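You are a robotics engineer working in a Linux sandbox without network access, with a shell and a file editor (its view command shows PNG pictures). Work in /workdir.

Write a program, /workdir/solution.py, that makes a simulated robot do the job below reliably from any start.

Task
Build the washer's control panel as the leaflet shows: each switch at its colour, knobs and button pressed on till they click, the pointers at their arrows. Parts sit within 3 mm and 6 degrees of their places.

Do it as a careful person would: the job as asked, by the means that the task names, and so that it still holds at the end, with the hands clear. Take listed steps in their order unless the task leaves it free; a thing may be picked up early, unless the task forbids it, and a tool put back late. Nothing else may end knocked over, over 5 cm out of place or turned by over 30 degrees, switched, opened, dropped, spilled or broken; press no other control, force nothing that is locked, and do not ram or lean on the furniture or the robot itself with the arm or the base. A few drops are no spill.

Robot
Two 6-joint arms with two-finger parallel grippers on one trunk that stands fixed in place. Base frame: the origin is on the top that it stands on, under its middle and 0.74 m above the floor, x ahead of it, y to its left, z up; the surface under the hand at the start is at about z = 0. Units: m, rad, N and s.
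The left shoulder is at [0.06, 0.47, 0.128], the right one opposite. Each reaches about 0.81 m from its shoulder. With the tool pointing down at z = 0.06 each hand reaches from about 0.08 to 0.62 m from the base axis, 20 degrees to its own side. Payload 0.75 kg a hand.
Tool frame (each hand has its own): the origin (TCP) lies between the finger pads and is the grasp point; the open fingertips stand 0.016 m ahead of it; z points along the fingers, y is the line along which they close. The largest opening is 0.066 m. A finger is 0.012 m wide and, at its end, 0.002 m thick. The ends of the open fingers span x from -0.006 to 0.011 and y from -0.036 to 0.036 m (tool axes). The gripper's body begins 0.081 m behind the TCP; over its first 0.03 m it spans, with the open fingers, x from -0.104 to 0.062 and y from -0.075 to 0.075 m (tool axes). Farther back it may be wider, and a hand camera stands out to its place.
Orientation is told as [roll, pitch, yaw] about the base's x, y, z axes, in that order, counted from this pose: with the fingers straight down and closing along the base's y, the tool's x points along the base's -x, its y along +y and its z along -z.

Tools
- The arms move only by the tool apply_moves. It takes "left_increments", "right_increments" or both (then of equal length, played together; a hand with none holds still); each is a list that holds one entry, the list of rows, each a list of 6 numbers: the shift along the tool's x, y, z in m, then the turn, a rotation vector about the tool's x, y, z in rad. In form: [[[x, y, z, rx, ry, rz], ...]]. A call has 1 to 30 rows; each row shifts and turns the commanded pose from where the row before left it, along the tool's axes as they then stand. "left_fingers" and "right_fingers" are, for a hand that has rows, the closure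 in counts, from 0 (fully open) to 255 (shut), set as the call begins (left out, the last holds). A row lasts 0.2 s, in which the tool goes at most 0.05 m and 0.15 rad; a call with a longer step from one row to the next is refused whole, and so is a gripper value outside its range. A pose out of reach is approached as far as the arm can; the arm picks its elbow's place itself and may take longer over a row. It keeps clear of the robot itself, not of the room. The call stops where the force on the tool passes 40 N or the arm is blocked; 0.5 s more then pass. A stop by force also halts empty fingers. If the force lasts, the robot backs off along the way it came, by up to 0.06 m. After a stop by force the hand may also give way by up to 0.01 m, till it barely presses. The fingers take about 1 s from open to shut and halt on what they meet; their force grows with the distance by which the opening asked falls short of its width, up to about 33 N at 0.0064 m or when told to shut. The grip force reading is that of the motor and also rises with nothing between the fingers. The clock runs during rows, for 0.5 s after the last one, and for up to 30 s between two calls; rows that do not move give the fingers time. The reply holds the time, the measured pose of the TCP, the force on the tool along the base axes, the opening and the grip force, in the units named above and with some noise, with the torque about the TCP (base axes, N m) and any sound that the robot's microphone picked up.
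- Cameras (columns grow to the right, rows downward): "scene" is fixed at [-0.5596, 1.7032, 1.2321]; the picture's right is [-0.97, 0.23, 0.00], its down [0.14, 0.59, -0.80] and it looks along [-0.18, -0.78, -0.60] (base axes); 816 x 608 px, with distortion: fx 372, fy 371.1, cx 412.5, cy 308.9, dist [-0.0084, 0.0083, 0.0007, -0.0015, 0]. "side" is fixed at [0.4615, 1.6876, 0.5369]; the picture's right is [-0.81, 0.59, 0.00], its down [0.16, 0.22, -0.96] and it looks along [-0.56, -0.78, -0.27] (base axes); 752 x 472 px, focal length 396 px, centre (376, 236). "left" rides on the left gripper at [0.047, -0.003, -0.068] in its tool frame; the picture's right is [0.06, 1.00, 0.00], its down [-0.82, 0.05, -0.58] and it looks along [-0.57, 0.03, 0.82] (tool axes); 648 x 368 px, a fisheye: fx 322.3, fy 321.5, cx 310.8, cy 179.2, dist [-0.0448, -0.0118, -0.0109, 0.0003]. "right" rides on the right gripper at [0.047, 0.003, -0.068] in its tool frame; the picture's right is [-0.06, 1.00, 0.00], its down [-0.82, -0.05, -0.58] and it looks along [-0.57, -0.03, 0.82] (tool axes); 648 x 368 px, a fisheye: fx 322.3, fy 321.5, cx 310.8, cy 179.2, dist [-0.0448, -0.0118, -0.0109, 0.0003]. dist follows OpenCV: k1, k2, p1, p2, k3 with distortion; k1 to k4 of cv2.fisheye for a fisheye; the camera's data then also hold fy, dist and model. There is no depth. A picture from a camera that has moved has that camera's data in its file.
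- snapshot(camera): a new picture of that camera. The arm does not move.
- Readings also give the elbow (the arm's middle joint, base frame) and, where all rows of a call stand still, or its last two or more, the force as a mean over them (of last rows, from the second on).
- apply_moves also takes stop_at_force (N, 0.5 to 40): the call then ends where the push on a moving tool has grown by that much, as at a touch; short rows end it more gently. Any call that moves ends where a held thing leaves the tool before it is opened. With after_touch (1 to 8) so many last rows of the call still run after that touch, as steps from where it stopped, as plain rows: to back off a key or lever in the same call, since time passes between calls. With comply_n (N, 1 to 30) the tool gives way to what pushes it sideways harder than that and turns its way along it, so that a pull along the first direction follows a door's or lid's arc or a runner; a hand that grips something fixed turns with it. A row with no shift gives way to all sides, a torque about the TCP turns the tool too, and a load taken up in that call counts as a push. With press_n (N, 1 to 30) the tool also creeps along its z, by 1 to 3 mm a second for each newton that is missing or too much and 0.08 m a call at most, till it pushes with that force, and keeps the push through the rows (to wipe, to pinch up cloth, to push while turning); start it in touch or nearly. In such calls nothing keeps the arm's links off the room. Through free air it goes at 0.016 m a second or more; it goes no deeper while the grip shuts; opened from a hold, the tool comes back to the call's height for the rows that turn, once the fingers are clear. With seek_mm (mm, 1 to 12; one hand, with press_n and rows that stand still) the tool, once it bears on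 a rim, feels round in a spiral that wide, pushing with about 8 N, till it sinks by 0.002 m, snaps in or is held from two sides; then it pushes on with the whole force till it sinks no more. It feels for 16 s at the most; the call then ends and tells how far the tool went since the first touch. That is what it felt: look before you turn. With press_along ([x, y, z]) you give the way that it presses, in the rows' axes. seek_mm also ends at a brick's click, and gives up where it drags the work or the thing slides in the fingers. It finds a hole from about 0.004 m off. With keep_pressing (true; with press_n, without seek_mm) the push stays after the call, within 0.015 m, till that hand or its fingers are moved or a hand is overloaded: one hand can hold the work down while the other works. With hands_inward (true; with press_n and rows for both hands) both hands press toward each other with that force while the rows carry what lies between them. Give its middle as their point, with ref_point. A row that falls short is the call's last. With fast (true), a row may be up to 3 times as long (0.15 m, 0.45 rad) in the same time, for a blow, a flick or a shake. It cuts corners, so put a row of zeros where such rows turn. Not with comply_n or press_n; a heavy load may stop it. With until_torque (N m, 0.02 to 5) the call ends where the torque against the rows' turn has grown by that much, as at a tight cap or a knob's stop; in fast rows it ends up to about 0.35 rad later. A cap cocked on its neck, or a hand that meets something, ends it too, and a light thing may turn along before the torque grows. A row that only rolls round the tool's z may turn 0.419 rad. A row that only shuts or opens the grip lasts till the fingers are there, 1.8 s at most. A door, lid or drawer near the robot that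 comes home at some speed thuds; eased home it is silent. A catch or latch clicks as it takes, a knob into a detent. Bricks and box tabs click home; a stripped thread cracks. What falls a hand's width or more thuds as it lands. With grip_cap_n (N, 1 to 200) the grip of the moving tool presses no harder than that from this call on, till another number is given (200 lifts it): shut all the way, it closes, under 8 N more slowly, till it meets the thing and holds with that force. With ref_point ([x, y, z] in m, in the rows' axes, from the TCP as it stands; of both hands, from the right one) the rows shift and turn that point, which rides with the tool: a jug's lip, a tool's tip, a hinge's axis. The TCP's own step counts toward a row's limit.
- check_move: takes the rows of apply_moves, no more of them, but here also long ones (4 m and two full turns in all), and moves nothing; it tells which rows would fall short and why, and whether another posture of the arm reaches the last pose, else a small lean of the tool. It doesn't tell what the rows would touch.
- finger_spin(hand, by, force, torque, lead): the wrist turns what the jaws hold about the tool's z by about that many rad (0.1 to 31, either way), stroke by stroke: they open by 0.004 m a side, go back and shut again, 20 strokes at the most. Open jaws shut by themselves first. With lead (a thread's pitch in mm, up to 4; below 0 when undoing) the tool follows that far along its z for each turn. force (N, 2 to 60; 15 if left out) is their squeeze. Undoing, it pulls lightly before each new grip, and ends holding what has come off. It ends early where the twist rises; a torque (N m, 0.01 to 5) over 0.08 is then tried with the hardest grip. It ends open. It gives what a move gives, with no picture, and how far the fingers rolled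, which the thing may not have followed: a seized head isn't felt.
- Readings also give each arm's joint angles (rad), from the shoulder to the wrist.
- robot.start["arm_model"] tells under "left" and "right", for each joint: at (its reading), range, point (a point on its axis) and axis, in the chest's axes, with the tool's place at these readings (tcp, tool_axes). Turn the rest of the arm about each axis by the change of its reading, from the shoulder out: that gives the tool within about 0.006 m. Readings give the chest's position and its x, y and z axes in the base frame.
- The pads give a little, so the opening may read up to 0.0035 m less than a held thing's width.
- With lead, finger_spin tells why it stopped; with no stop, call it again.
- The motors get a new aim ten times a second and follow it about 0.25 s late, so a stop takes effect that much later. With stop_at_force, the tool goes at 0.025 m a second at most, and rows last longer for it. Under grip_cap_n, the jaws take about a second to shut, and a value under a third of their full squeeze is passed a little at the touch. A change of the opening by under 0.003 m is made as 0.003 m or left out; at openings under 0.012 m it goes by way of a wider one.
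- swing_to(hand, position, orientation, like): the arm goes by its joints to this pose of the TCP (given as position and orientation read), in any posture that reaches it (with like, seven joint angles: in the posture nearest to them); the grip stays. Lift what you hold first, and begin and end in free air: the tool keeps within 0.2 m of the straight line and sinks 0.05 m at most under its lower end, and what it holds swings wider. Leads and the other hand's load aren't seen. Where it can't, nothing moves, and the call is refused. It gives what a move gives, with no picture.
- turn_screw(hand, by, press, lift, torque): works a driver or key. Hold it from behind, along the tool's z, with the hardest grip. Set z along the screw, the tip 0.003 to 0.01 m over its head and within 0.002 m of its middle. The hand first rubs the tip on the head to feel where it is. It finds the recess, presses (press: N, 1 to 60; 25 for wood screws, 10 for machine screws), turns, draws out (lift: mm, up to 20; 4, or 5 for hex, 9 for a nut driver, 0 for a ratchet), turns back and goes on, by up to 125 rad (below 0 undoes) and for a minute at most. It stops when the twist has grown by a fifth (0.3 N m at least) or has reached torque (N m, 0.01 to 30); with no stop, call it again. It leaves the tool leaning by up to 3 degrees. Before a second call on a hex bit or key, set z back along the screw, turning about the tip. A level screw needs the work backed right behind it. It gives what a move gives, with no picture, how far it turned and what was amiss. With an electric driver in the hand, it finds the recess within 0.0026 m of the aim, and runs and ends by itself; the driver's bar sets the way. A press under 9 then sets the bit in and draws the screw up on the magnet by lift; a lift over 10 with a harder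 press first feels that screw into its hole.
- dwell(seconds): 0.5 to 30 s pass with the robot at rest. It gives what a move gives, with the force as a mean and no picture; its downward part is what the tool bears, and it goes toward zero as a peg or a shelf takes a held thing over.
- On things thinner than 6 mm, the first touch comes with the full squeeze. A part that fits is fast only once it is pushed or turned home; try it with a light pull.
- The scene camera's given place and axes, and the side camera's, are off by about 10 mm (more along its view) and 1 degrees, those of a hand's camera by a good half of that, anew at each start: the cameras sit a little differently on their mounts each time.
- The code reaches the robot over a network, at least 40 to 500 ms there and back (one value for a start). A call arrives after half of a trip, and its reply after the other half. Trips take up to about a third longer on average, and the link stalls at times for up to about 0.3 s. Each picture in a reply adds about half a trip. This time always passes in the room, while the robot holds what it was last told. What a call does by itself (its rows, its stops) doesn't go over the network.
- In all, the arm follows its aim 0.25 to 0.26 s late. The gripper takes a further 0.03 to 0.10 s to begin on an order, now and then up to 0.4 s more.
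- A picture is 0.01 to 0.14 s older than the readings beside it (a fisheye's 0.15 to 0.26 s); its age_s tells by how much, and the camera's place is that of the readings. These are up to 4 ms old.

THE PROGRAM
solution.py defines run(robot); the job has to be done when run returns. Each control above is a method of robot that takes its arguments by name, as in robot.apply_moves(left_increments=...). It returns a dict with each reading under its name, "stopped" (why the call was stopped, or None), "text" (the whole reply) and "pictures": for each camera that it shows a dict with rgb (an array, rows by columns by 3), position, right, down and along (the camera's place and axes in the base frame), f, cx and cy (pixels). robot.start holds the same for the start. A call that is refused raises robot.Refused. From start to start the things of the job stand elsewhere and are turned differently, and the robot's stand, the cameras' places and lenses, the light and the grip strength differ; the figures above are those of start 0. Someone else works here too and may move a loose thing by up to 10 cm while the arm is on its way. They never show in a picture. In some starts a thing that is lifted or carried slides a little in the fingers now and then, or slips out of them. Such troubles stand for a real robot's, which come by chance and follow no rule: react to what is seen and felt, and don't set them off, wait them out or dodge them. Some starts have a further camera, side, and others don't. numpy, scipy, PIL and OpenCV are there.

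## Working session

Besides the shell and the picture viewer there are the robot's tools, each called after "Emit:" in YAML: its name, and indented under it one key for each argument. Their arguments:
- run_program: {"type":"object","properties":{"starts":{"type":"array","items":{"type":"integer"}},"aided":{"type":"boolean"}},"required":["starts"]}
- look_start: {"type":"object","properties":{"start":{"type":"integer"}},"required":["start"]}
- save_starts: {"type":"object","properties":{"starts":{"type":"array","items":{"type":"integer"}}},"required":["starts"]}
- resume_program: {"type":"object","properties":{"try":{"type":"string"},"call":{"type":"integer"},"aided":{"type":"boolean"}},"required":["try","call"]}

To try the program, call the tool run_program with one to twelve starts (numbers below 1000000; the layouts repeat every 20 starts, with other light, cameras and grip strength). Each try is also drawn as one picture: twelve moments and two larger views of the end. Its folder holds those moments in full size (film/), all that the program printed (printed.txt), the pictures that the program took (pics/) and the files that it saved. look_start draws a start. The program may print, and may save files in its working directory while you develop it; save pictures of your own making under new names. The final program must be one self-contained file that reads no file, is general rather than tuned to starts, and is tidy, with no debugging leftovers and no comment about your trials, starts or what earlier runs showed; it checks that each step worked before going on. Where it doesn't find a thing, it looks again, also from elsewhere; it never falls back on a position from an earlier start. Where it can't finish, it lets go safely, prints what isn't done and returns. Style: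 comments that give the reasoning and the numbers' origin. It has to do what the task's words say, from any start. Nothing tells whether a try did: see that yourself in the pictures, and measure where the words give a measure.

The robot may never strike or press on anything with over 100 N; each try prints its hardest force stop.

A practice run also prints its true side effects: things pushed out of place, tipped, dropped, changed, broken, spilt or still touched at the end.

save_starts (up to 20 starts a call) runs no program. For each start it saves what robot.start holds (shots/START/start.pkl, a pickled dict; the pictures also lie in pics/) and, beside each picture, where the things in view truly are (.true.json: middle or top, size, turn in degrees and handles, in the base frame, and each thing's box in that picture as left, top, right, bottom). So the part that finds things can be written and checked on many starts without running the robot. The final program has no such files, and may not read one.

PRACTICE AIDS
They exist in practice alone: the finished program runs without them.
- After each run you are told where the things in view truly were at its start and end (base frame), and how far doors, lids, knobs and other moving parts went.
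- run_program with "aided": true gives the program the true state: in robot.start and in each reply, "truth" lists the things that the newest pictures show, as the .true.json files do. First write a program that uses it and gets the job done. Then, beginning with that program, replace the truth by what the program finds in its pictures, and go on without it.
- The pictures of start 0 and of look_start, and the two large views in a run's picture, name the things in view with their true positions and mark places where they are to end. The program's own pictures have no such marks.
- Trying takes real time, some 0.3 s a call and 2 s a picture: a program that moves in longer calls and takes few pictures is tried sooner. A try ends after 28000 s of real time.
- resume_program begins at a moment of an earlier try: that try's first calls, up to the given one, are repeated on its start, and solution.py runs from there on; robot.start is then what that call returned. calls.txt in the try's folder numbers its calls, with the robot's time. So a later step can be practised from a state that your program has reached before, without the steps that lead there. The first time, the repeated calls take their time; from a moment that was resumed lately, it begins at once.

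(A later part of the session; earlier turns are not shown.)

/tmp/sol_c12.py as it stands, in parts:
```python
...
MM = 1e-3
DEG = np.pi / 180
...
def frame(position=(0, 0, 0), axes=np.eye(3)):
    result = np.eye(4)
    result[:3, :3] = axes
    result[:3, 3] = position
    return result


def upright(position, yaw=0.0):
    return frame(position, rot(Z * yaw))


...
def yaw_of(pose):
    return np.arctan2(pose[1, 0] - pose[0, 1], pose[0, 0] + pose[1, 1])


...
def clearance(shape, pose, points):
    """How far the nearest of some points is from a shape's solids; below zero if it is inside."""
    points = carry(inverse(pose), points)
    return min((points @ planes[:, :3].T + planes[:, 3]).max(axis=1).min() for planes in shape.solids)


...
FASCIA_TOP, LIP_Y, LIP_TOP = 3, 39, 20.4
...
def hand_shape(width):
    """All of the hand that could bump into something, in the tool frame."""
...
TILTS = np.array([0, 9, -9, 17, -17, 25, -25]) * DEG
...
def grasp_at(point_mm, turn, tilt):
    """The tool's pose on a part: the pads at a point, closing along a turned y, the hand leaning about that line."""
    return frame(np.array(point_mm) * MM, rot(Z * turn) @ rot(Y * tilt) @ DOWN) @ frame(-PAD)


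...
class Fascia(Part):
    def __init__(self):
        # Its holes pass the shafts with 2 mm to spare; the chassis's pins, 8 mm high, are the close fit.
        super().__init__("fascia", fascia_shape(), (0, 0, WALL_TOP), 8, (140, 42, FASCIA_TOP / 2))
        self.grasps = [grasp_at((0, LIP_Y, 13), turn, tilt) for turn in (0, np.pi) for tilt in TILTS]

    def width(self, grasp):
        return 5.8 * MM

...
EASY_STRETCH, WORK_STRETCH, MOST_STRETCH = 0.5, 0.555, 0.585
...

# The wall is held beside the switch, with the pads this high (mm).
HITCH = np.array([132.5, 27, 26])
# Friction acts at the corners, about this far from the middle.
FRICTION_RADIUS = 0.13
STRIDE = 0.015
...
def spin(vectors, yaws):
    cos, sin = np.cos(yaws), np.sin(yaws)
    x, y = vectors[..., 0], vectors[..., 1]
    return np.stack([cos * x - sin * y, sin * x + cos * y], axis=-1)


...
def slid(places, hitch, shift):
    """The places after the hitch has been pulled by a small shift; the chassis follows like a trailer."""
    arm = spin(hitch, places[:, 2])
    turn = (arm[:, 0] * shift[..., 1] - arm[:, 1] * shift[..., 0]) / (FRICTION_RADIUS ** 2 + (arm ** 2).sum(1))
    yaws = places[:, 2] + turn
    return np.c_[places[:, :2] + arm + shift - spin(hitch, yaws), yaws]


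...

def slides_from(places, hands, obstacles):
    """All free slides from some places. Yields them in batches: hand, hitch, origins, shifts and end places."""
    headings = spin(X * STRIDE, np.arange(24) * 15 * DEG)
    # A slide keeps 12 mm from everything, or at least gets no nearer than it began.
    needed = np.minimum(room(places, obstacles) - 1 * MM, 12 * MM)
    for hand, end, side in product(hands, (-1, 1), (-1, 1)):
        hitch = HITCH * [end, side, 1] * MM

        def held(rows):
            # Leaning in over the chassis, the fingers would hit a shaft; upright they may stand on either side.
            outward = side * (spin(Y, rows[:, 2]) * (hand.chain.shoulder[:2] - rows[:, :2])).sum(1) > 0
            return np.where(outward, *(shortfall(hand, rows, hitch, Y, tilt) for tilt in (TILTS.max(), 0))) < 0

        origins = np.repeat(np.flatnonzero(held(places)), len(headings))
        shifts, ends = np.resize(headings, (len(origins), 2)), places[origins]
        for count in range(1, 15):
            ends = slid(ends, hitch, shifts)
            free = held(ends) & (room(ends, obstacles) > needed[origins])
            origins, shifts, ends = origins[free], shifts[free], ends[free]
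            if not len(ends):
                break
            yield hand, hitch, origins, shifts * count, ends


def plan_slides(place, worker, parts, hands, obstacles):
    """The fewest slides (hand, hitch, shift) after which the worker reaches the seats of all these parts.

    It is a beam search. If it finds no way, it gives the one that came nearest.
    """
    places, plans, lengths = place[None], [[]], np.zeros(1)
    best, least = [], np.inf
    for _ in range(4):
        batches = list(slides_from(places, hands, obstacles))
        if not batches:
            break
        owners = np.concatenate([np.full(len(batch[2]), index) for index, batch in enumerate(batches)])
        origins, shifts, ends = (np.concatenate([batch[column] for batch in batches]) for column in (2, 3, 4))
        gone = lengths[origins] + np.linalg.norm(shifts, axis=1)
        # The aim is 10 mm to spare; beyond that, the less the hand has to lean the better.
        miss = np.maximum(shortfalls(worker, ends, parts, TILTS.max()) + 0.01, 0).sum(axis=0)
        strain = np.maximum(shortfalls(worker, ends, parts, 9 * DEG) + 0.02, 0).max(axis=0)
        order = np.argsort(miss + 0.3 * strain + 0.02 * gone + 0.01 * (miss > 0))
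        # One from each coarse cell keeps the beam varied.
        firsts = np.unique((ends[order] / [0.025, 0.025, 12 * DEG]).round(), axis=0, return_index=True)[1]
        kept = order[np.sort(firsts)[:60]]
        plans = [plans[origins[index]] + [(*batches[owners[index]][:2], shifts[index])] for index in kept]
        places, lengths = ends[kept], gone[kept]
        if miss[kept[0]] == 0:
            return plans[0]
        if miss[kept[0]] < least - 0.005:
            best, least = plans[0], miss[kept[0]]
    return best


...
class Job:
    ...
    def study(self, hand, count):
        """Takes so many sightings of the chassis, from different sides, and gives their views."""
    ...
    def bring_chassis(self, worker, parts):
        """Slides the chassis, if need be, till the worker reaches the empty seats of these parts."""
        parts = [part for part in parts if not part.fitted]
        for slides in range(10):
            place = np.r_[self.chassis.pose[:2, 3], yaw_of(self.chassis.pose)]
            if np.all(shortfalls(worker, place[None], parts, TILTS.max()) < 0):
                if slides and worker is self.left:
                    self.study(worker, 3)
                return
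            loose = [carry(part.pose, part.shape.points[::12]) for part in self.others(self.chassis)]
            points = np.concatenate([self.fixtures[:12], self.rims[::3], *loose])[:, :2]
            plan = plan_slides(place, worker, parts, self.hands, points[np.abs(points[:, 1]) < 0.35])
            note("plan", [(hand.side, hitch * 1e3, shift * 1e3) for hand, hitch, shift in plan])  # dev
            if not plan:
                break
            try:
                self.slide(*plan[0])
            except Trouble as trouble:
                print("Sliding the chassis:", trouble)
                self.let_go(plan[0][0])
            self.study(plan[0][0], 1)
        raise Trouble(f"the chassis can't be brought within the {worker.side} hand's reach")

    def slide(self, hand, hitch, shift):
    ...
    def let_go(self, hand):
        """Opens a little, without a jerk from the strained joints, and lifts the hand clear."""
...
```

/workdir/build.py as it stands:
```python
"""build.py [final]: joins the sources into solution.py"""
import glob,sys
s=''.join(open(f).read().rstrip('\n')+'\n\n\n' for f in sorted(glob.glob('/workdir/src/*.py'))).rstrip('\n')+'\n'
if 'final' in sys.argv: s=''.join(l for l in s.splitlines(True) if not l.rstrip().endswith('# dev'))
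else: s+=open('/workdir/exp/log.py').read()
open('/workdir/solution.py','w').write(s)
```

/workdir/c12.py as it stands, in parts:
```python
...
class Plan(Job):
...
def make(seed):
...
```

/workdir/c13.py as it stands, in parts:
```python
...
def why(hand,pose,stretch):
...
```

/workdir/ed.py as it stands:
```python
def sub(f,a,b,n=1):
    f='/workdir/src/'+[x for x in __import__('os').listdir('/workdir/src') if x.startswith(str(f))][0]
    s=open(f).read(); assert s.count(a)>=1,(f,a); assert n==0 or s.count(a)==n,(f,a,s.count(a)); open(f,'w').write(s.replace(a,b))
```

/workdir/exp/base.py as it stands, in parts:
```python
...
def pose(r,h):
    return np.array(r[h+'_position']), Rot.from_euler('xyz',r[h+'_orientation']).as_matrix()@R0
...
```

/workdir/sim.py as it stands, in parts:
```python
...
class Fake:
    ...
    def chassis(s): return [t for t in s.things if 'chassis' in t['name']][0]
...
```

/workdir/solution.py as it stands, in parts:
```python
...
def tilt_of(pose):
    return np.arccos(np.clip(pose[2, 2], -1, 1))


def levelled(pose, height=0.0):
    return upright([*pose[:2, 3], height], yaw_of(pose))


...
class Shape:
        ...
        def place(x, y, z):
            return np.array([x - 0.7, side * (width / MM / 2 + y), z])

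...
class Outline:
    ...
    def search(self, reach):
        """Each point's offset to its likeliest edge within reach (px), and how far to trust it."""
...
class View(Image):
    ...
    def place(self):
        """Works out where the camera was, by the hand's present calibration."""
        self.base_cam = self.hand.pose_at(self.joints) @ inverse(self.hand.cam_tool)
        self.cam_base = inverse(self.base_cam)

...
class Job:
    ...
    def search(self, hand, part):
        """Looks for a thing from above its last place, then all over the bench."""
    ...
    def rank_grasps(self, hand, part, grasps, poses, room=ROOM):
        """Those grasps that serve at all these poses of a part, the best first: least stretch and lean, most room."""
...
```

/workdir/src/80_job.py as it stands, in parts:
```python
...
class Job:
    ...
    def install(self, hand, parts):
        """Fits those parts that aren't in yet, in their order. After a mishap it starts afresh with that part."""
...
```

```bash
cd /workdir && cat src/40_edges.py src/45_views.py
```

```text
# ---------------------------------------------------------------------------
# Fitting a shape to the edges in a picture
# ---------------------------------------------------------------------------

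class Lens:
    """OpenCV's fisheye model."""

    def __init__(self, picture):
        self.focal = np.array([picture["f"], picture["fy"]])
        self.centre = np.array([picture["cx"], picture["cy"]])
        self.k = np.array(picture["dist"])

    def stretch(self, angle):
        square = angle * angle
        return 1 + square * (self.k[0] + square * (self.k[1] + square * (self.k[2] + square * self.k[3])))

    def pixels(self, points):
        aside = np.hypot(points[..., 0], points[..., 1]) + 1e-12
        # The model folds back beyond 1.3 rad, which lies outside the picture.
        angle = np.minimum(np.arctan2(aside, points[..., 2]), 1.3)
        return points[..., :2] * (angle * self.stretch(angle) / aside)[..., None] * self.focal + self.centre

    def rays(self, pixels):
        flat = (np.asarray(pixels, float) - self.centre) / self.focal
        radius = np.linalg.norm(flat, axis=-1) + 1e-12
        angle = radius
        for _ in range(12):
            angle = np.minimum(radius / self.stretch(angle), 1.3)
        return np.concatenate([flat * (np.sin(angle) / radius)[..., None], np.cos(angle)[..., None]], -1)


class Image:
    """A hand camera's picture, with the things that are known to stand in its way."""

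    def __init__(self, picture, balance=1.0):
        self.lens = Lens(picture)
        self.rgb = (picture["rgb"] * balance).astype(np.float32)
        self.smooth = cv2.GaussianBlur(self.rgb, (0, 0), 0.7)
        self.screens = []

    def inside(self, pixels, margin=3):
        height, width = self.rgb.shape[:2]
        # The lens's image circle has a radius of about 322 px.
        return ((np.linalg.norm(pixels - self.lens.centre, axis=-1) < 305 - margin)
                & (pixels[..., 0] > margin) & (pixels[..., 0] < width - 1 - margin)
                & (pixels[..., 1] > margin) & (pixels[..., 1] < height - 1 - margin))

    def clear(self, points, screens=()):
        """Which points (camera frame) lie in the picture and behind no screen (pose, shape, margin)."""
        seen = self.inside(self.lens.pixels(points))
        for pose, shape, margin in [*self.screens, *screens]:
            back = inverse(pose)
            seen[seen] = ~hidden(back[:3, 3], carry(back, points[seen]), shape.solids, margin)
        return seen

    def sample(self, pixels):
        grid = pixels.reshape(-1, 1, 2).astype(np.float32)
        # remap takes at most 32767 rows at a time.
        parts = [cv2.remap(self.smooth, grid[i:i + 30000], None, cv2.INTER_LINEAR,
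                           borderMode=cv2.BORDER_REPLICATE) for i in range(0, len(grid), 30000)]
        return np.concatenate(parts or [np.zeros(0)]).reshape(*pixels.shape[:-1], 3)


class Outline:
    """The edge points of a shape that the camera sees at a pose, and the picture across them."""

    def __init__(self, image, shape, pose, screens=()):
        self.image = image
        eye = inverse(pose)[:3, 3]
        toward = unit(eye - shape.points)
        facing = np.stack([(toward * shape.face).sum(1), (toward * shape.other).sum(1)])
        both = facing.min(0) > 0
        # A face that is seen almost edge-on puts two edges too close to tell apart.
        index = np.flatnonzero((facing.max(0) > 0) & (~both | shape.sharp & (facing.min(0) > 0.12)))
        index = index[image.clear(carry(pose, shape.points[index]), screens)]
        index = index[~hidden(eye, shape.points[index], shape.solids, -0.3 * MM)]
        self.points = shape.points[index]
        self.cue = np.where(both[index], 0, shape.cue[index])
        self.pixels = self.project(pose, self.points)
        along = self.project(pose, self.points + 0.1 * MM * shape.tangent[index]) - self.pixels
        # Far or foreshortened points crowd together and tell less each.
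        self.share = np.minimum(np.linalg.norm(along, axis=1) * 10 * shape.spacing / 3, 1)
        self.along = unit(along)
        normal = self.along[:, ::-1] * [1, -1]
        out = self.project(pose, self.points + 0.1 * MM * shape.outward[index]) - self.pixels
        self.normal = normal * np.where((normal * out).sum(1) < 0, -1, 1)[:, None]

    def project(self, pose, points):
        return self.image.lens.pixels(carry(pose, points))

    def contrast(self, offsets):
        """The step across each edge at these offsets (px), as a share of the local brightness."""
        middle = self.pixels[:, None] + offsets[None, :, None] * self.normal[:, None]
        sides = [sum(self.image.sample(middle + side * self.normal[:, None] + slide * self.along[:, None])
                     for slide in (-1.2, 0, 1.2)) / 3 for side in (-1, 1)]
        step = sides[0] - sides[1]
        cued = np.einsum("nkc,nc->nk", step, CUE_MIX[self.cue])
        step = np.where(self.cue[:, None] == 0, np.linalg.norm(step, axis=2) / 1.7, cued)
        light = (sides[0] + sides[1]).mean(axis=(1, 2)) / 2
        return step / (light[:, None] + 25)

    def search(self, reach):
        """Each point's offset to its likeliest edge within reach (px), and how far to trust it."""
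        offsets = np.arange(-reach - 0.5, reach + 0.6, 0.5)
        step = self.contrast(offsets)
        inner = step[:, 1:-1]
        peak = (inner >= step[:, :-2]) & (inner > step[:, 2:]) & (inner > 0.025)
        worth = np.where(peak, np.sqrt(np.abs(inner)) / (1 + (offsets[1:-1] / reach) ** 2), 0)
        best = worth.argmax(axis=1) + 1
        rows = np.arange(len(best))
        before, top, after = step[rows, best - 1], step[rows, best], step[rows, best + 1]
        between = np.clip((before - after) / (2 * (before - 2 * top + after) - 1e-9), -1, 1)
        trust = np.where(peak.any(axis=1), np.minimum(top / 0.1, 1), 0)
        return offsets[best] + 0.5 * between, trust * self.share

    def jacobian(self, pose):
        """How far each point moves along its normal as the pose is nudged."""
        moved = [self.project(nudged(pose, 1e-5 * axis), self.points) for axis in np.eye(6)]
        return np.stack([((pixels - self.pixels) * self.normal).sum(1) for pixels in moved], 1) / 1e-5


class Fit:
    """A shape's pose in the camera frame, drawn to the picture's edges and held by a prior.

    match is the share of the expected edges that was found, size how much edge that is, and
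    information what the picture alone tells about the pose.
    """

    def __init__(self, image, shape, pose, prior, prior_weights, reaches=(8, 5, 3, 2, 2), screens=()):
        self.pose, self.match, self.size = pose, 0.0, 0.0
        self.information = np.zeros((6, 6))
        for reach in reaches:
            outline = Outline(image, shape, self.pose, screens)
            if len(outline.points) < 8:
                self.match = self.size = 0.0
                return
            offset, trust = outline.search(reach)
            jacobian = outline.jacobian(self.pose)
            away = twist_between(self.pose, prior)
            twist = np.zeros(6)
            # Neighbouring points share their errors, so each counts as 1 px off or more.
            noise = max(1.0, reach / 2.5)
            for scale in np.array([0.8, 0.5, 0.35, 0.3, 0.3]) * reach:
                left = offset - jacobian @ twist
                weight = trust / (1 + (left / scale) ** 2) ** 2 / noise ** 2
                self.information = jacobian.T * weight @ jacobian
                twist = np.linalg.solve(self.information + prior_weights,
                                        jacobian.T @ (weight * offset) + prior_weights @ away)
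            self.pose = nudged(self.pose, twist)
            self.size = (trust * np.exp(-(offset - jacobian @ twist) ** 2 / 2)).sum()
            self.match = self.size / outline.share.sum()

    @property
    def worth(self):
        """The match, marked down where little of the shape is in view."""
        return self.match * self.size / (self.size + 10)


# ---------------------------------------------------------------------------
# Pictures of the bench
# ---------------------------------------------------------------------------

CELL = 2.5 * MM


class View(Image):
    """A picture together with the camera's true pose."""

    def __init__(self, picture, hand):
        super().__init__(picture, hand.balance)
        self.hand, self.joints = hand, hand.joints
        self.screens = [(hand.cam_tool, fingers_shape(hand.width), 1 * MM)]
        self.place()

    def place(self):
        """Works out where the camera was, by the hand's present calibration."""
        self.base_cam = self.hand.pose_at(self.joints) @ inverse(self.hand.cam_tool)
        self.cam_base = inverse(self.base_cam)

    def colours(self, points):
        return self.sample(self.lens.pixels(carry(self.cam_base, points)))

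    def shows(self, points):
        """Which points lie in plain view: near, not at a grazing angle and not behind the fingers."""
        rays = points - self.base_cam[:3, 3]
        distance = np.linalg.norm(rays, axis=-1)
        seen = (distance < 0.5) & (-rays[..., 2] > 0.35 * distance)
        seen[seen] = self.clear(carry(self.cam_base, points[seen]))
        return seen

    def fit(self, shape, pose, firmness, reach_mm, others=(), start=None):
        """Fits a shape near a pose in the base frame, which holds it so firmly. The result's place is in that frame."""
        reach = reach_mm * MM * self.lens.focal[0] / np.linalg.norm(pose[:3, 3] - self.base_cam[:3, 3])
        reaches = [each for each in (18, 12, 8, 5) if each < 1.25 * reach] + [3, 2, 2]
        screens = [(self.cam_base @ part.pose, part.shape, 1 * MM) for part in others]
        fit = Fit(self, shape, self.cam_base @ (pose if start is None else start), self.cam_base @ pose,
                  firmness, reaches, screens)
        fit.view, fit.place = self, self.base_cam @ fit.pose
        return fit


class TopView:
    """What some views show of a level plane, as seen from straight above, within an area.

    The area is given by its low and high corner, and holds the middles of the things sought; the
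    border takes in the rest of them.
    """

    def __init__(self, views, height, area, border):
        self.area = area
        xs, ys = (np.arange(low - border, high + border, CELL) for low, high in area.T)
        self.points = np.stack(np.meshgrid(xs, ys, [height], indexing="ij"), -1)[:, :, 0]
        total, count = np.zeros(self.points.shape, np.float32), np.zeros(self.points.shape[:2], np.float32)
        for view in views:
            seen = view.shows(self.points)
            total[seen] += view.colours(self.points[seen])
            count += seen
        self.seen = np.minimum(count, 1)
        self.rgb = total / np.maximum(count, 1)[..., None]

    def patches(self, cue, half_mm, yaws=(0,), count=4, most=0.6, band_mm=1000):
        """The likeliest poses of a rectangle that has more of a cue inside than around it.

        Contrast counts up to most, so that a small vivid thing can't outdo a large pale one, and
        only within a band along the outline.
        """
        if not self.seen.any():
            return []
        signal = self.rgb @ CUE_MIX[CUE_INDEX[cue]] / (self.rgb.mean(axis=2) + 25)
        signal = np.clip(signal - np.median(signal[self.seen > 0]), -most, most) * self.seen
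        span = int((np.hypot(*half_mm) + 15) * MM / CELL)
        around = np.mgrid[-span:span + 1, -span:span + 1].transpose(1, 2, 0) * CELL / MM

        def mean(mask):
            mask = np.float32(mask / mask.sum())
            sums = [cv2.filter2D(each, -1, mask, borderType=cv2.BORDER_CONSTANT) for each in (signal, self.seen)]
            return sums[0] / (sums[1] + 0.2)

        scores = []
        for yaw in yaws:
            outside = (np.abs(around @ rot(Z * yaw)[:2, :2]) - half_mm).max(axis=2)
            scores.append(mean((outside < 0) & (outside > -band_mm)) - mean((outside > 2) & (outside < 14)))
        best = np.max(scores, axis=0) * within(self.area, self.points)
        apart = int(min(half_mm) * MM / CELL) * 2 + 1
        peaks = np.argwhere((best == cv2.dilate(best, np.ones((apart, apart)))) & (best > 0.08 * most))
        peaks = sorted(map(tuple, peaks), key=lambda cell: -best[cell])[:count]
        return [upright(self.points[cell] * [1, 1, 0], yaws[np.argmax([score[cell] for score in scores])])
                for cell in peaks]


def within(area, points):
    return np.all((points[..., :2] >= area[0]) & (points[..., :2] <= area[1]), axis=-1)


def area_around(pose, radius):
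    return pose[:2, 3] + np.array([[-radius], [radius]])
```

```bash
sleep 570; cd /workdir; grep -c . /tmp/c12_a.txt /tmp/c12_b.txt; grep -h "FAIL\|refused" /tmp/c12_[ab].txt | cut -c1-260
```

```text
/tmp/c12_a.txt:26
/tmp/c12_b.txt:25
```

```bash
sleep 575; cd /workdir; grep -c . /tmp/c12_a.txt /tmp/c12_b.txt; grep -h "FAIL\|refused" /tmp/c12_[ab].txt | cut -c1-260
```

```text
/tmp/c12_a.txt:57
/tmp/c12_b.txt:55
```

```bash
sleep 575; cd /workdir; grep -c . /tmp/c12_a.txt /tmp/c12_b.txt; grep -h "FAIL\|refused" /tmp/c12_[ab].txt | cut -c1-260
```

```text
/tmp/c12_a.txt:88
/tmp/c12_b.txt:85
1106 [265.  60.  26.] FAIL planning failed for fascia[ 0.4 -0.3  0. ] slides 1 [] 3s
```

```bash
sleep 575; cd /workdir; grep -c . /tmp/c12_a.txt /tmp/c12_b.txt; grep -h "FAIL\|refused" /tmp/c12_[ab].txt | cut -c1-260
```

```text
/tmp/c12_a.txt:140
/tmp/c12_b.txt:120
238 [334.  59. 176.] FAIL the chassis can't be brought within the right hand's reach slides 0 ['slide refused', 'slide refused', 'slide refused', 'slide refused', 'slide refused', 'slide refused', 'slide refused', 'slide refused', 'slide refused', 'slide refus
247 [211. 146.   0.] FAIL the chassis can't be brought within the right hand's reach slides 0 ['right views 3/6', 'slide refused', 'slide refused', 'slide refused', 'slide refused', 'slide refused', 'slide refused', 'slide refused', 'slide refused', 'slide ref
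1106 [265.  60.  26.] FAIL planning failed for fascia[ 0.4 -0.3  0. ] slides 1 [] 3s
1151 [281. 117. -12.] FAIL planning failed for fascia[ 0.4 -0.3  0. ] slides 1 [] 3s
```

```bash
cd /workdir; python3 c13.py 1106 fascia; python3 c13.py 1151 fascia; cat > c14.py <<'E'
import sys
exec(open('/workdir/c13.py').read().split("class Why")[0])
class Why(Plan):
    def slide(s,hand,hitch,shift):
        try: Plan.slide(s,hand,hitch,shift)
        except Trouble:
            count=round(np.linalg.norm(shift)/STRIDE); start=np.r_[s.chassis.pose[:2,3],yaw_of(s.chassis.pose)][None]
            path=[upright([*r[0,:2],0],r[0,2]) for r in accumulate(range(count),lambda rows,_:slid(rows,hitch,shift/count),initial=start)]
            print(hand.side,hitch,shift*1e3,[(p[:2,3]*1e3).round().tolist()+[round(yaw_of(p)/DEG)] for p in (path[0],path[-1])])
            obs=np.concatenate([s.fixtures,s.rims])
            for turn in (90,-90):
                for tilt in TILTS:
                    g=grasp_at(hitch/MM,turn*DEG,tilt)
                    print('  ',turn,round(tilt/DEG),[ '%s g%.0f'%(why(hand,p@g,WORK_STRETCH+.02),clearance(hand_shape(.023),p@g,obs)*1e3) for p in path[::-3]+path[:1]])
            raise SystemExit
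job=make(int(sys.argv[1])); job.__class__=Why
job.install(job.left,job.switches); job.install(job.right,[job.fascia,*job.caps])
E
python3 c14.py 238; python3 c14.py 247
```

```text
fascia [[391.0, -344.0, 15.0, -173, 22], [220.0, -21.0, 34.0, 38, 0]]
   0 ok / ok / ok gap -3 | ok / ok / ok gap 19
   9 ok / ok / ok gap -3 | ok / ok / ok gap 18
   -9 ok / ok / ok gap -3 | ok / ok / ok gap 18
   17 ok / ok / ok gap -3 | ok / ok / ok gap 17
   -17 ok / ok / ok gap -3 | ok / ok / ok gap 17
   25 ok / ok / ok gap -3 | stretch / stretch / stretch gap 16
   -25 ok / ok / ok gap -3 | ok / ok / ok gap 13
   0 ok / ok / ok gap -3 | ok / ok / ok gap 17
   9 ok / ok / ok gap -3 | ok / ok / ok gap 6
   -9 ok / ok / ok gap -3 | ok / ok / ok gap 19
   17 ok / ok / ok gap -3 | ok / ok / ok gap 3
   -17 ok / ok / ok gap -3 | ok / ok / ok gap 18
   25 ok / ok / ok gap -3 | ok / ok / ok gap 3
   -25 ok / ok / ok gap -3 | stretch / ok / ok gap 18
Fitting the fascia: the right hand can't get at the fascia
planning failed for fascia[ 0.4 -0.3  0. ]
[]
fascia [[388.0, -276.0, 15.0, -178, 22], [253.0, 19.0, 34.0, 25, 0]]
   0 j5=2.95 / j5=3.11 / j5=3.03 gap -2 | ok / ok / ok gap 19
   9 ok / j5=3.12 / j5=3.01 gap -2 | stretch / stretch / stretch gap 18
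   -9 j5=2.99 / j5=3.11 / j5=3.05 gap -2 | ok / ok / ok gap 18
   17 ok / j5=3.13 / j5=2.98 gap -3 | stretch / stretch / stretch gap 17
   -17 j5=3.01 / j5=3.12 / j5=3.06 gap -2 | ok / ok / ok gap 18
   25 j4low / j5=-3.13 / ok gap -4 | stretch / stretch / stretch gap 16
   -25 j5=3.03 / j5=3.12 / j5=3.07 gap -3 | ok / ok / ok gap 18
   0 ok / ok / ok gap -2 | ok / ok / ok gap 19
   9 ok / ok / ok gap -2 | ok / ok / ok gap 18
   -9 ok / ok / ok gap -2 | stretch / stretch / stretch gap 19
   17 ok / ok / ok gap -3 | ok / ok / ok gap 18
   -17 ok / ok / ok gap -3 | stretch / stretch / stretch gap 18
   25 ok / ok / ok gap -3 | ok / ok / ok gap 17
   -25 j4low / ok / ok gap -4 | stretch / stretch / stretch gap 18
Fitting the fascia: the right hand can't get at the fascia
planning failed for fascia[ 0.4 -0.3  0. ]
[]
left [-0.1 -0.   0. ] [-74.2 -74.2] [[334.0, 59.0, 176], [260.0, 23.0, 160]]
   90 0 ['stretch g41', 'stretch g27', 'stretch g7', 'stretch g7']
   90 9 ['stretch g44', 'stretch g31', 'stretch g12', 'stretch g5']
   90 -9 ['ok g33', 'ok g21', 'ok g7', 'ok g-3']
   90 17 ['stretch g51', 'stretch g34', 'stretch g11', 'stretch g1']
   90 -17 ['ok g30', 'ok g17', 'ok g4', 'ok g-3']
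   90 25 ['stretch g40', 'stretch g36', 'stretch g8', 'stretch g-1']
   90 -25 ['ok g30', 'ok g10', 'ok g-2', 'ok g-3']
   -90 0 ['stretch g30', 'stretch g23', 'stretch g7', 'stretch g5']
   -90 9 ['ok g29', 'ok g10', 'ok g1', 'ok g-5']
   -90 -9 ['stretch g40', 'stretch g24', 'stretch g12', 'stretch g5']
   -90 17 ['ok g20', 'ok g8', 'ok g-3', 'ok g-5']
   -90 -17 ['stretch g46', 'stretch g32', 'stretch g11', 'stretch g5']
   -90 25 ['ok g9', 'ok g-2', 'ok g-9', 'ok g-10']
   -90 -25 ['stretch g34', 'stretch g36', 'stretch g11', 'stretch g-1']
right [-0.1 -0.   0. ] [ 106.1 -106.1] [[211.0, 146.0, 0], [285.0, 103.0, 31]]
   90 0 ['ok g46', 'ok g40', 'ok g25', 'stretch g1', 'stretch g11']
   90 9 ['ok g46', 'ok g40', 'stretch g25', 'stretch g18', 'stretch g27']
   90 -9 ['ok g47', 'ok g42', 'ok g25', 'ok g-7', 'ok g-7']
   90 17 ['ok g46', 'stretch g42', 'stretch g25', 'stretch g32', 'stretch g40']
   90 -17 ['ok g46', 'ok g43', 'ok g25', 'ok g-11', 'ok g-13']
   90 25 ['ok g44', 'stretch g48', 'stretch g26', 'stretch g39', 'stretch g37']
   90 -25 ['ok g34', 'ok g40', 'ok g25', 'ok g-15', 'ok g-24']
   -90 0 ['ok g55', 'ok g42', 'ok g25', 'stretch g-15', 'stretch g-16']
   -90 9 ['ok g55', 'ok g46', 'ok g25', 'j5=3.02 g-15', 'j5=3.10 g-22']
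   -90 -9 ['ok g54', 'ok g40', 'stretch g25', 'stretch g-11', 'stretch g-13']
   -90 17 ['ok g54', 'ok g49', 'ok g25', 'j5=3.00 g-15', 'j5=3.09 g-22']
   -90 -17 ['ok g47', 'stretch g40', 'stretch g25', 'stretch g-0', 'stretch g1']
   -90 25 ['ok g37', 'ok g37', 'ok g25', 'j5=2.97 g-15', 'j5=3.08 g-24']
   -90 -25 ['ok g47', 'stretch g42', 'stretch g25', 'stretch g12', 'stretch g16']
```

```bash
cd /workdir && pkill -f c12.py; grep -h "FAIL" /tmp/c12_[ab].txt | cut -c1-120; python3 - <<'E'
from ed import sub
sub(70,'''def slides_from(places, hands, obstacles):
    """All free slides from some places. Yields them in batches: hand, hitch, origins, shifts and end places."""
''','''def slides_from(places, holds, obstacles):
    """All free slides from some places. Yields a batch for each hold (hand, hitch) and length: origins, shifts, ends."""
''')
sub(70,'''    for hand, end, side in product(hands, (-1, 1), (-1, 1)):
        hitch = HITCH * [end, side, 1] * MM

        def held(rows):
            # Leaning in over the chassis, the fingers would hit a shaft; upright they may stand on either side.
            outward = side * (spin(Y, rows[:, 2]) * (hand.chain.shoulder[:2] - rows[:, :2])).sum(1) > 0
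''','''    for hand, hitch in holds:
        def held(rows):
            # Leaning in over the chassis, the fingers would hit a shaft; upright they may stand on either side.
            outward = hitch[1] * (spin(Y, rows[:, 2]) * (hand.chain.shoulder[:2] - rows[:, :2])).sum(1) > 0
''')
sub(70,'''def plan_slides(place, worker, parts, hands, obstacles):''','''def plan_slides(place, worker, parts, holds, obstacles):''')
sub(70,'''list(slides_from(places, hands, obstacles))''','''list(slides_from(places, holds, obstacles))''')
sub(70,'''# The wall is held beside the switch, with the pads this high (mm).
HITCH = np.array([132.5, 27, 26])
''','''# An end wall is held beside the switch, with the pads at one of these points.
HITCHES = [np.array([132.5 * end, 27 * side, 26]) * MM for end, side in product((-1, 1), (-1, 1))]
''')
sub(80,'''        for slides in range(10):
''','''        holds = all_holds = list(product(self.hands, HITCHES))
        for slides in range(12):
''')
sub(80,'''            plan = plan_slides(place, worker, parts, self.hands, points[np.abs(points[:, 1]) < 0.35])
''','''            points = points[np.abs(points[:, 1]) < 0.35]
            plan = plan_slides(place, worker, parts, holds, points) or plan_slides(place, worker, parts, all_holds, points)
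''')
sub(80,'''            try:
                self.slide(*plan[0])
            except Trouble as trouble:
                print("Sliding the chassis:", trouble)
                self.let_go(plan[0][0])
            self.study(plan[0][0], 1)
''','''            hand, hitch, shift = plan[0]
            try:
                self.slide(hand, hitch, shift)
                holds = all_holds
            except Trouble as trouble:
                print("Sliding the chassis:", trouble)
                self.let_go(hand)
                # The plan knows the hand's bulk only roughly, so the next one does without this hold if it can.
                holds = [hold for hold in holds if hold[0] is not hand or hold[1] is not hitch]
            self.study(hand, 1)
''')
sub(47,'''        self.grasps = [grasp_at((0, LIP_Y, 13), turn, tilt) for turn in (0, np.pi) for tilt in TILTS]
''','''        self.grasps = [grasp_at((0, LIP_Y, 13), turn, tilt) for turn in (0, np.pi) for tilt in TILTS]
        # Where its lip lies beside a rim, the fingertips have to keep above that.
        self.spare_grasps = [frame(5 * MM * Z) @ grasp for grasp in self.grasps]
''')
E
python3 build.py; cp solution.py /tmp/sol_c12.py; (for s in 238 1106 ; do python3 c12.py $s 1; done) & (for s in 247 1151; do python3 c12.py $s 1; done); wait
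```

```text
238 [334.  59. 176.] FAIL the chassis can't be brought within the right hand's reach slides 0 ['slide refused', 'slide r
247 [211. 146.   0.] FAIL the chassis can't be brought within the right hand's reach slides 0 ['right views 3/6', 'slide
1106 [265.  60.  26.] FAIL planning failed for fascia[ 0.4 -0.3  0. ] slides 1 [] 3s
1151 [281. 117. -12.] FAIL planning failed for fascia[ 0.4 -0.3  0. ] slides 1 [] 3s
Sliding the chassis: no grasp
238 [334.  59. 176.] ok slides 1 ['slide refused'] 17s
Sliding the chassis: no grasp
247 [211. 146.   0.] ok slides 2 ['right views 3/6', 'slide refused'] 18s
1151 [281. 117. -12.] ok slides 1 ['fascia gap -0.0', 'fascia stopover [ 400. -380.   14.] -178 t0'] 14s
1106 [265.  60.  26.] ok slides 1 ['fascia gap -1.0', 'fascia stopover [ 360. -420.   14.] -173 t0'] 14s
```

```bash
cd /workdir; (nohup python3 c12.py 1180 400 > /tmp/c12_b.txt 2>&1 &); (nohup python3 c12.py 280 400 > /tmp/c12_a.txt 2>&1 &); sleep 570; grep -c . /tmp/c12_a.txt /tmp/c12_b.txt; grep -h "FAIL\|refused" /tmp/c12_[ab].txt | cut -c1-200
```

```text
/tmp/c12_a.txt:31
/tmp/c12_b.txt:30
```

```bash
sleep 578
```

```text
(no output)
```

```bash
sleep 578
```

```text
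(no output)
```

```bash
sleep 578
```

```text
(no output)
```

```bash
sleep 578
```

```text
(no output)
```

```bash
sleep 570; cd /workdir; grep -c . /tmp/c12_a.txt /tmp/c12_b.txt; grep -h "FAIL\|refused" /tmp/c12_[ab].txt | cut -c1-200
```

```text
/tmp/c12_a.txt:190
/tmp/c12_b.txt:194
362 [250. 169.  13.] ok slides 2 ['right views 2/6', 'slide refused'] 21s
412 [282.  65. -42.] ok slides 3 ['yellow switch stopover [360. 420.   4.] -101 t0', 'slide refused'] 28s
1222 [215.  58. -31.] ok slides 2 ['slide refused'] 24s
1241 [274. 101.   8.] FAIL planning failed for fascia[ 0.2 -0.4  0. ] slides 1 [] 2s
```

```bash
cd /workdir; pkill -f c12.py; python3 c13.py 1241 fascia; python3 build.py final; python3 lint.py; awk 'length>120' solution.py; wc solution.py; grep -n "dev\b\|note(" solution.py | head
```

```text
fascia [[223.0, -354.0, 14.0, 156, 9], [243.0, 26.0, 34.0, 33, 0]]
   0 foot159,rail(-21,-499,422) / foot192,rail(-72,-518,400) / foot176,rail(-64,-513,405) gap -22 | ok / ok / ok gap 19
   9 foot149,rail(-37,-528,413) / foot183,rail(-83,-555,385) / foot165,rail(-77,-553,389) gap -21 | stretch / stretch / stretch gap 18
   -9 foot169,rail(10,-481,430) / foot200,rail(-47,-493,414) / foot187,rail(-32,-487,419) gap -14 | ok / ok / ok gap 18
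   17 foot142,rail(-30,-556,408) / foot176,rail(-70,-594,375) / foot156,rail(-62,-595,379) gap -19 | stretch / stretch / stretch gap 17
   -17 foot179 / rail(-17,-480,424) / foot197 gap -12 | ok / ok / ok gap 18
   25 foot135,rail(-3,-571,410) / foot169,rail(-37,-626,373) / foot148,rail(-20,-624,380) gap -18 | stretch / stretch / stretch gap 16
   -25 foot188 / ok / ok gap 6 | ok / ok / ok gap 18
   0 foot163,rail(-16,-495,423) / foot195,rail(-69,-513,402) / foot180,rail(-59,-507,407) gap -3 | ok / ok / ok gap 19
   9 foot173,rail(17,-478,431) / rail(-41,-490,416) / foot191,rail(-25,-485,421) gap 6 | ok / ok / ok gap 18
   -9 foot153,rail(-35,-522,414) / foot186,rail(-82,-548,388) / foot169,rail(-76,-545,391) gap -11 | stretch / stretch / stretch gap 19
   17 foot183 / rail(-11,-478,426) / ok gap 15 | ok / ok / ok gap 10
   -17 foot145,rail(-33,-550,408) / foot178,rail(-74,-586,377) / foot159,rail(-67,-587,381) gap -16 | stretch / stretch / stretch gap 18
   25 foot192 / ok / ok gap 25 | ok / ok / ok gap -2
   -25 foot138,rail(-10,-570,409) / foot171,rail(-45,-620,373) / foot151,rail(-29,-621,379) gap -18 | stretch / stretch / stretch gap 18
Fitting the fascia: the right hand can't get at the fascia
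planning failed for fascia[ 0.2 -0.4  0. ]
[]
long 1314 121 """All free slides from some places. Yields a batch for each hold (han
long 1578 123 plan = plan_slides(place, worker, parts, holds, points) or plan_slides
long 1693 121 or self.rank_grasps(hand, part, part.grasps, [levelled(place, place[2,
unused def run
unused arg width grasp
unused arg width grasp
unused arg guesses floor
unused arg width grasp
undefined set() lines 2005
    """All free slides from some places. Yields a batch for each hold (hand, hitch) and length: origins, shifts, ends."""
            plan = plan_slides(place, worker, parts, holds, points) or plan_slides(place, worker, parts, all_holds, points)
                               or self.rank_grasps(hand, part, part.grasps, [levelled(place, place[2, 3]), seat], room)):
  2005  12994 100678 solution.py
```

```bash
cd /workdir; python3 - <<'E'
from ed import sub
sub(70,'''    """All free slides from some places. Yields a batch for each hold (hand, hitch) and length: origins, shifts, ends."""
''','''    """All free slides from some places by some holds. Yields them in batches: hand, hitch, origins, shifts, ends."""
''')
sub(70,'''    """The fewest slides (hand, hitch, shift) after which the worker reaches the seats of all these parts.

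    It is a beam search. If it finds no way, it gives the one that came nearest.
''','''    """The fewest slides (hand, hitch, shift) after which the worker reaches the seats of all these parts.

    It is a beam search over the given holds (hand, hitch). If it finds no way, it gives the one that came nearest.
''')
sub(80,'''            plan = plan_slides(place, worker, parts, holds, points) or plan_slides(place, worker, parts, all_holds, points)
''','''            plan = (plan_slides(place, worker, parts, holds, points)
                    or plan_slides(place, worker, parts, all_holds, points))
''')
sub(80,'''                if ranked and (tilt_of(place) > 40 * DEG
                               or self.rank_grasps(hand, part, part.grasps, [levelled(place, place[2, 3]), seat], room)):
''','''                onward = [levelled(place, place[2, 3]), seat]
                if ranked and (tilt_of(place) > 40 * DEG or self.rank_grasps(hand, part, part.grasps, onward, room)):
''')
E
python3 build.py; timeout 400 python3 sim.py 15 | tail -5; python3 build.py final; python3 lint.py; cp solution.py old/final_018.py; rm -rf old/src_018; cp -r src old/src_018
```

```text
The panel is built.
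15 time 1009.9999999999964 pictures 61 cpu 90.15377554
unused def run
unused arg width grasp
unused arg width grasp
unused arg guesses floor
unused arg width grasp
undefined set() lines 2006
```

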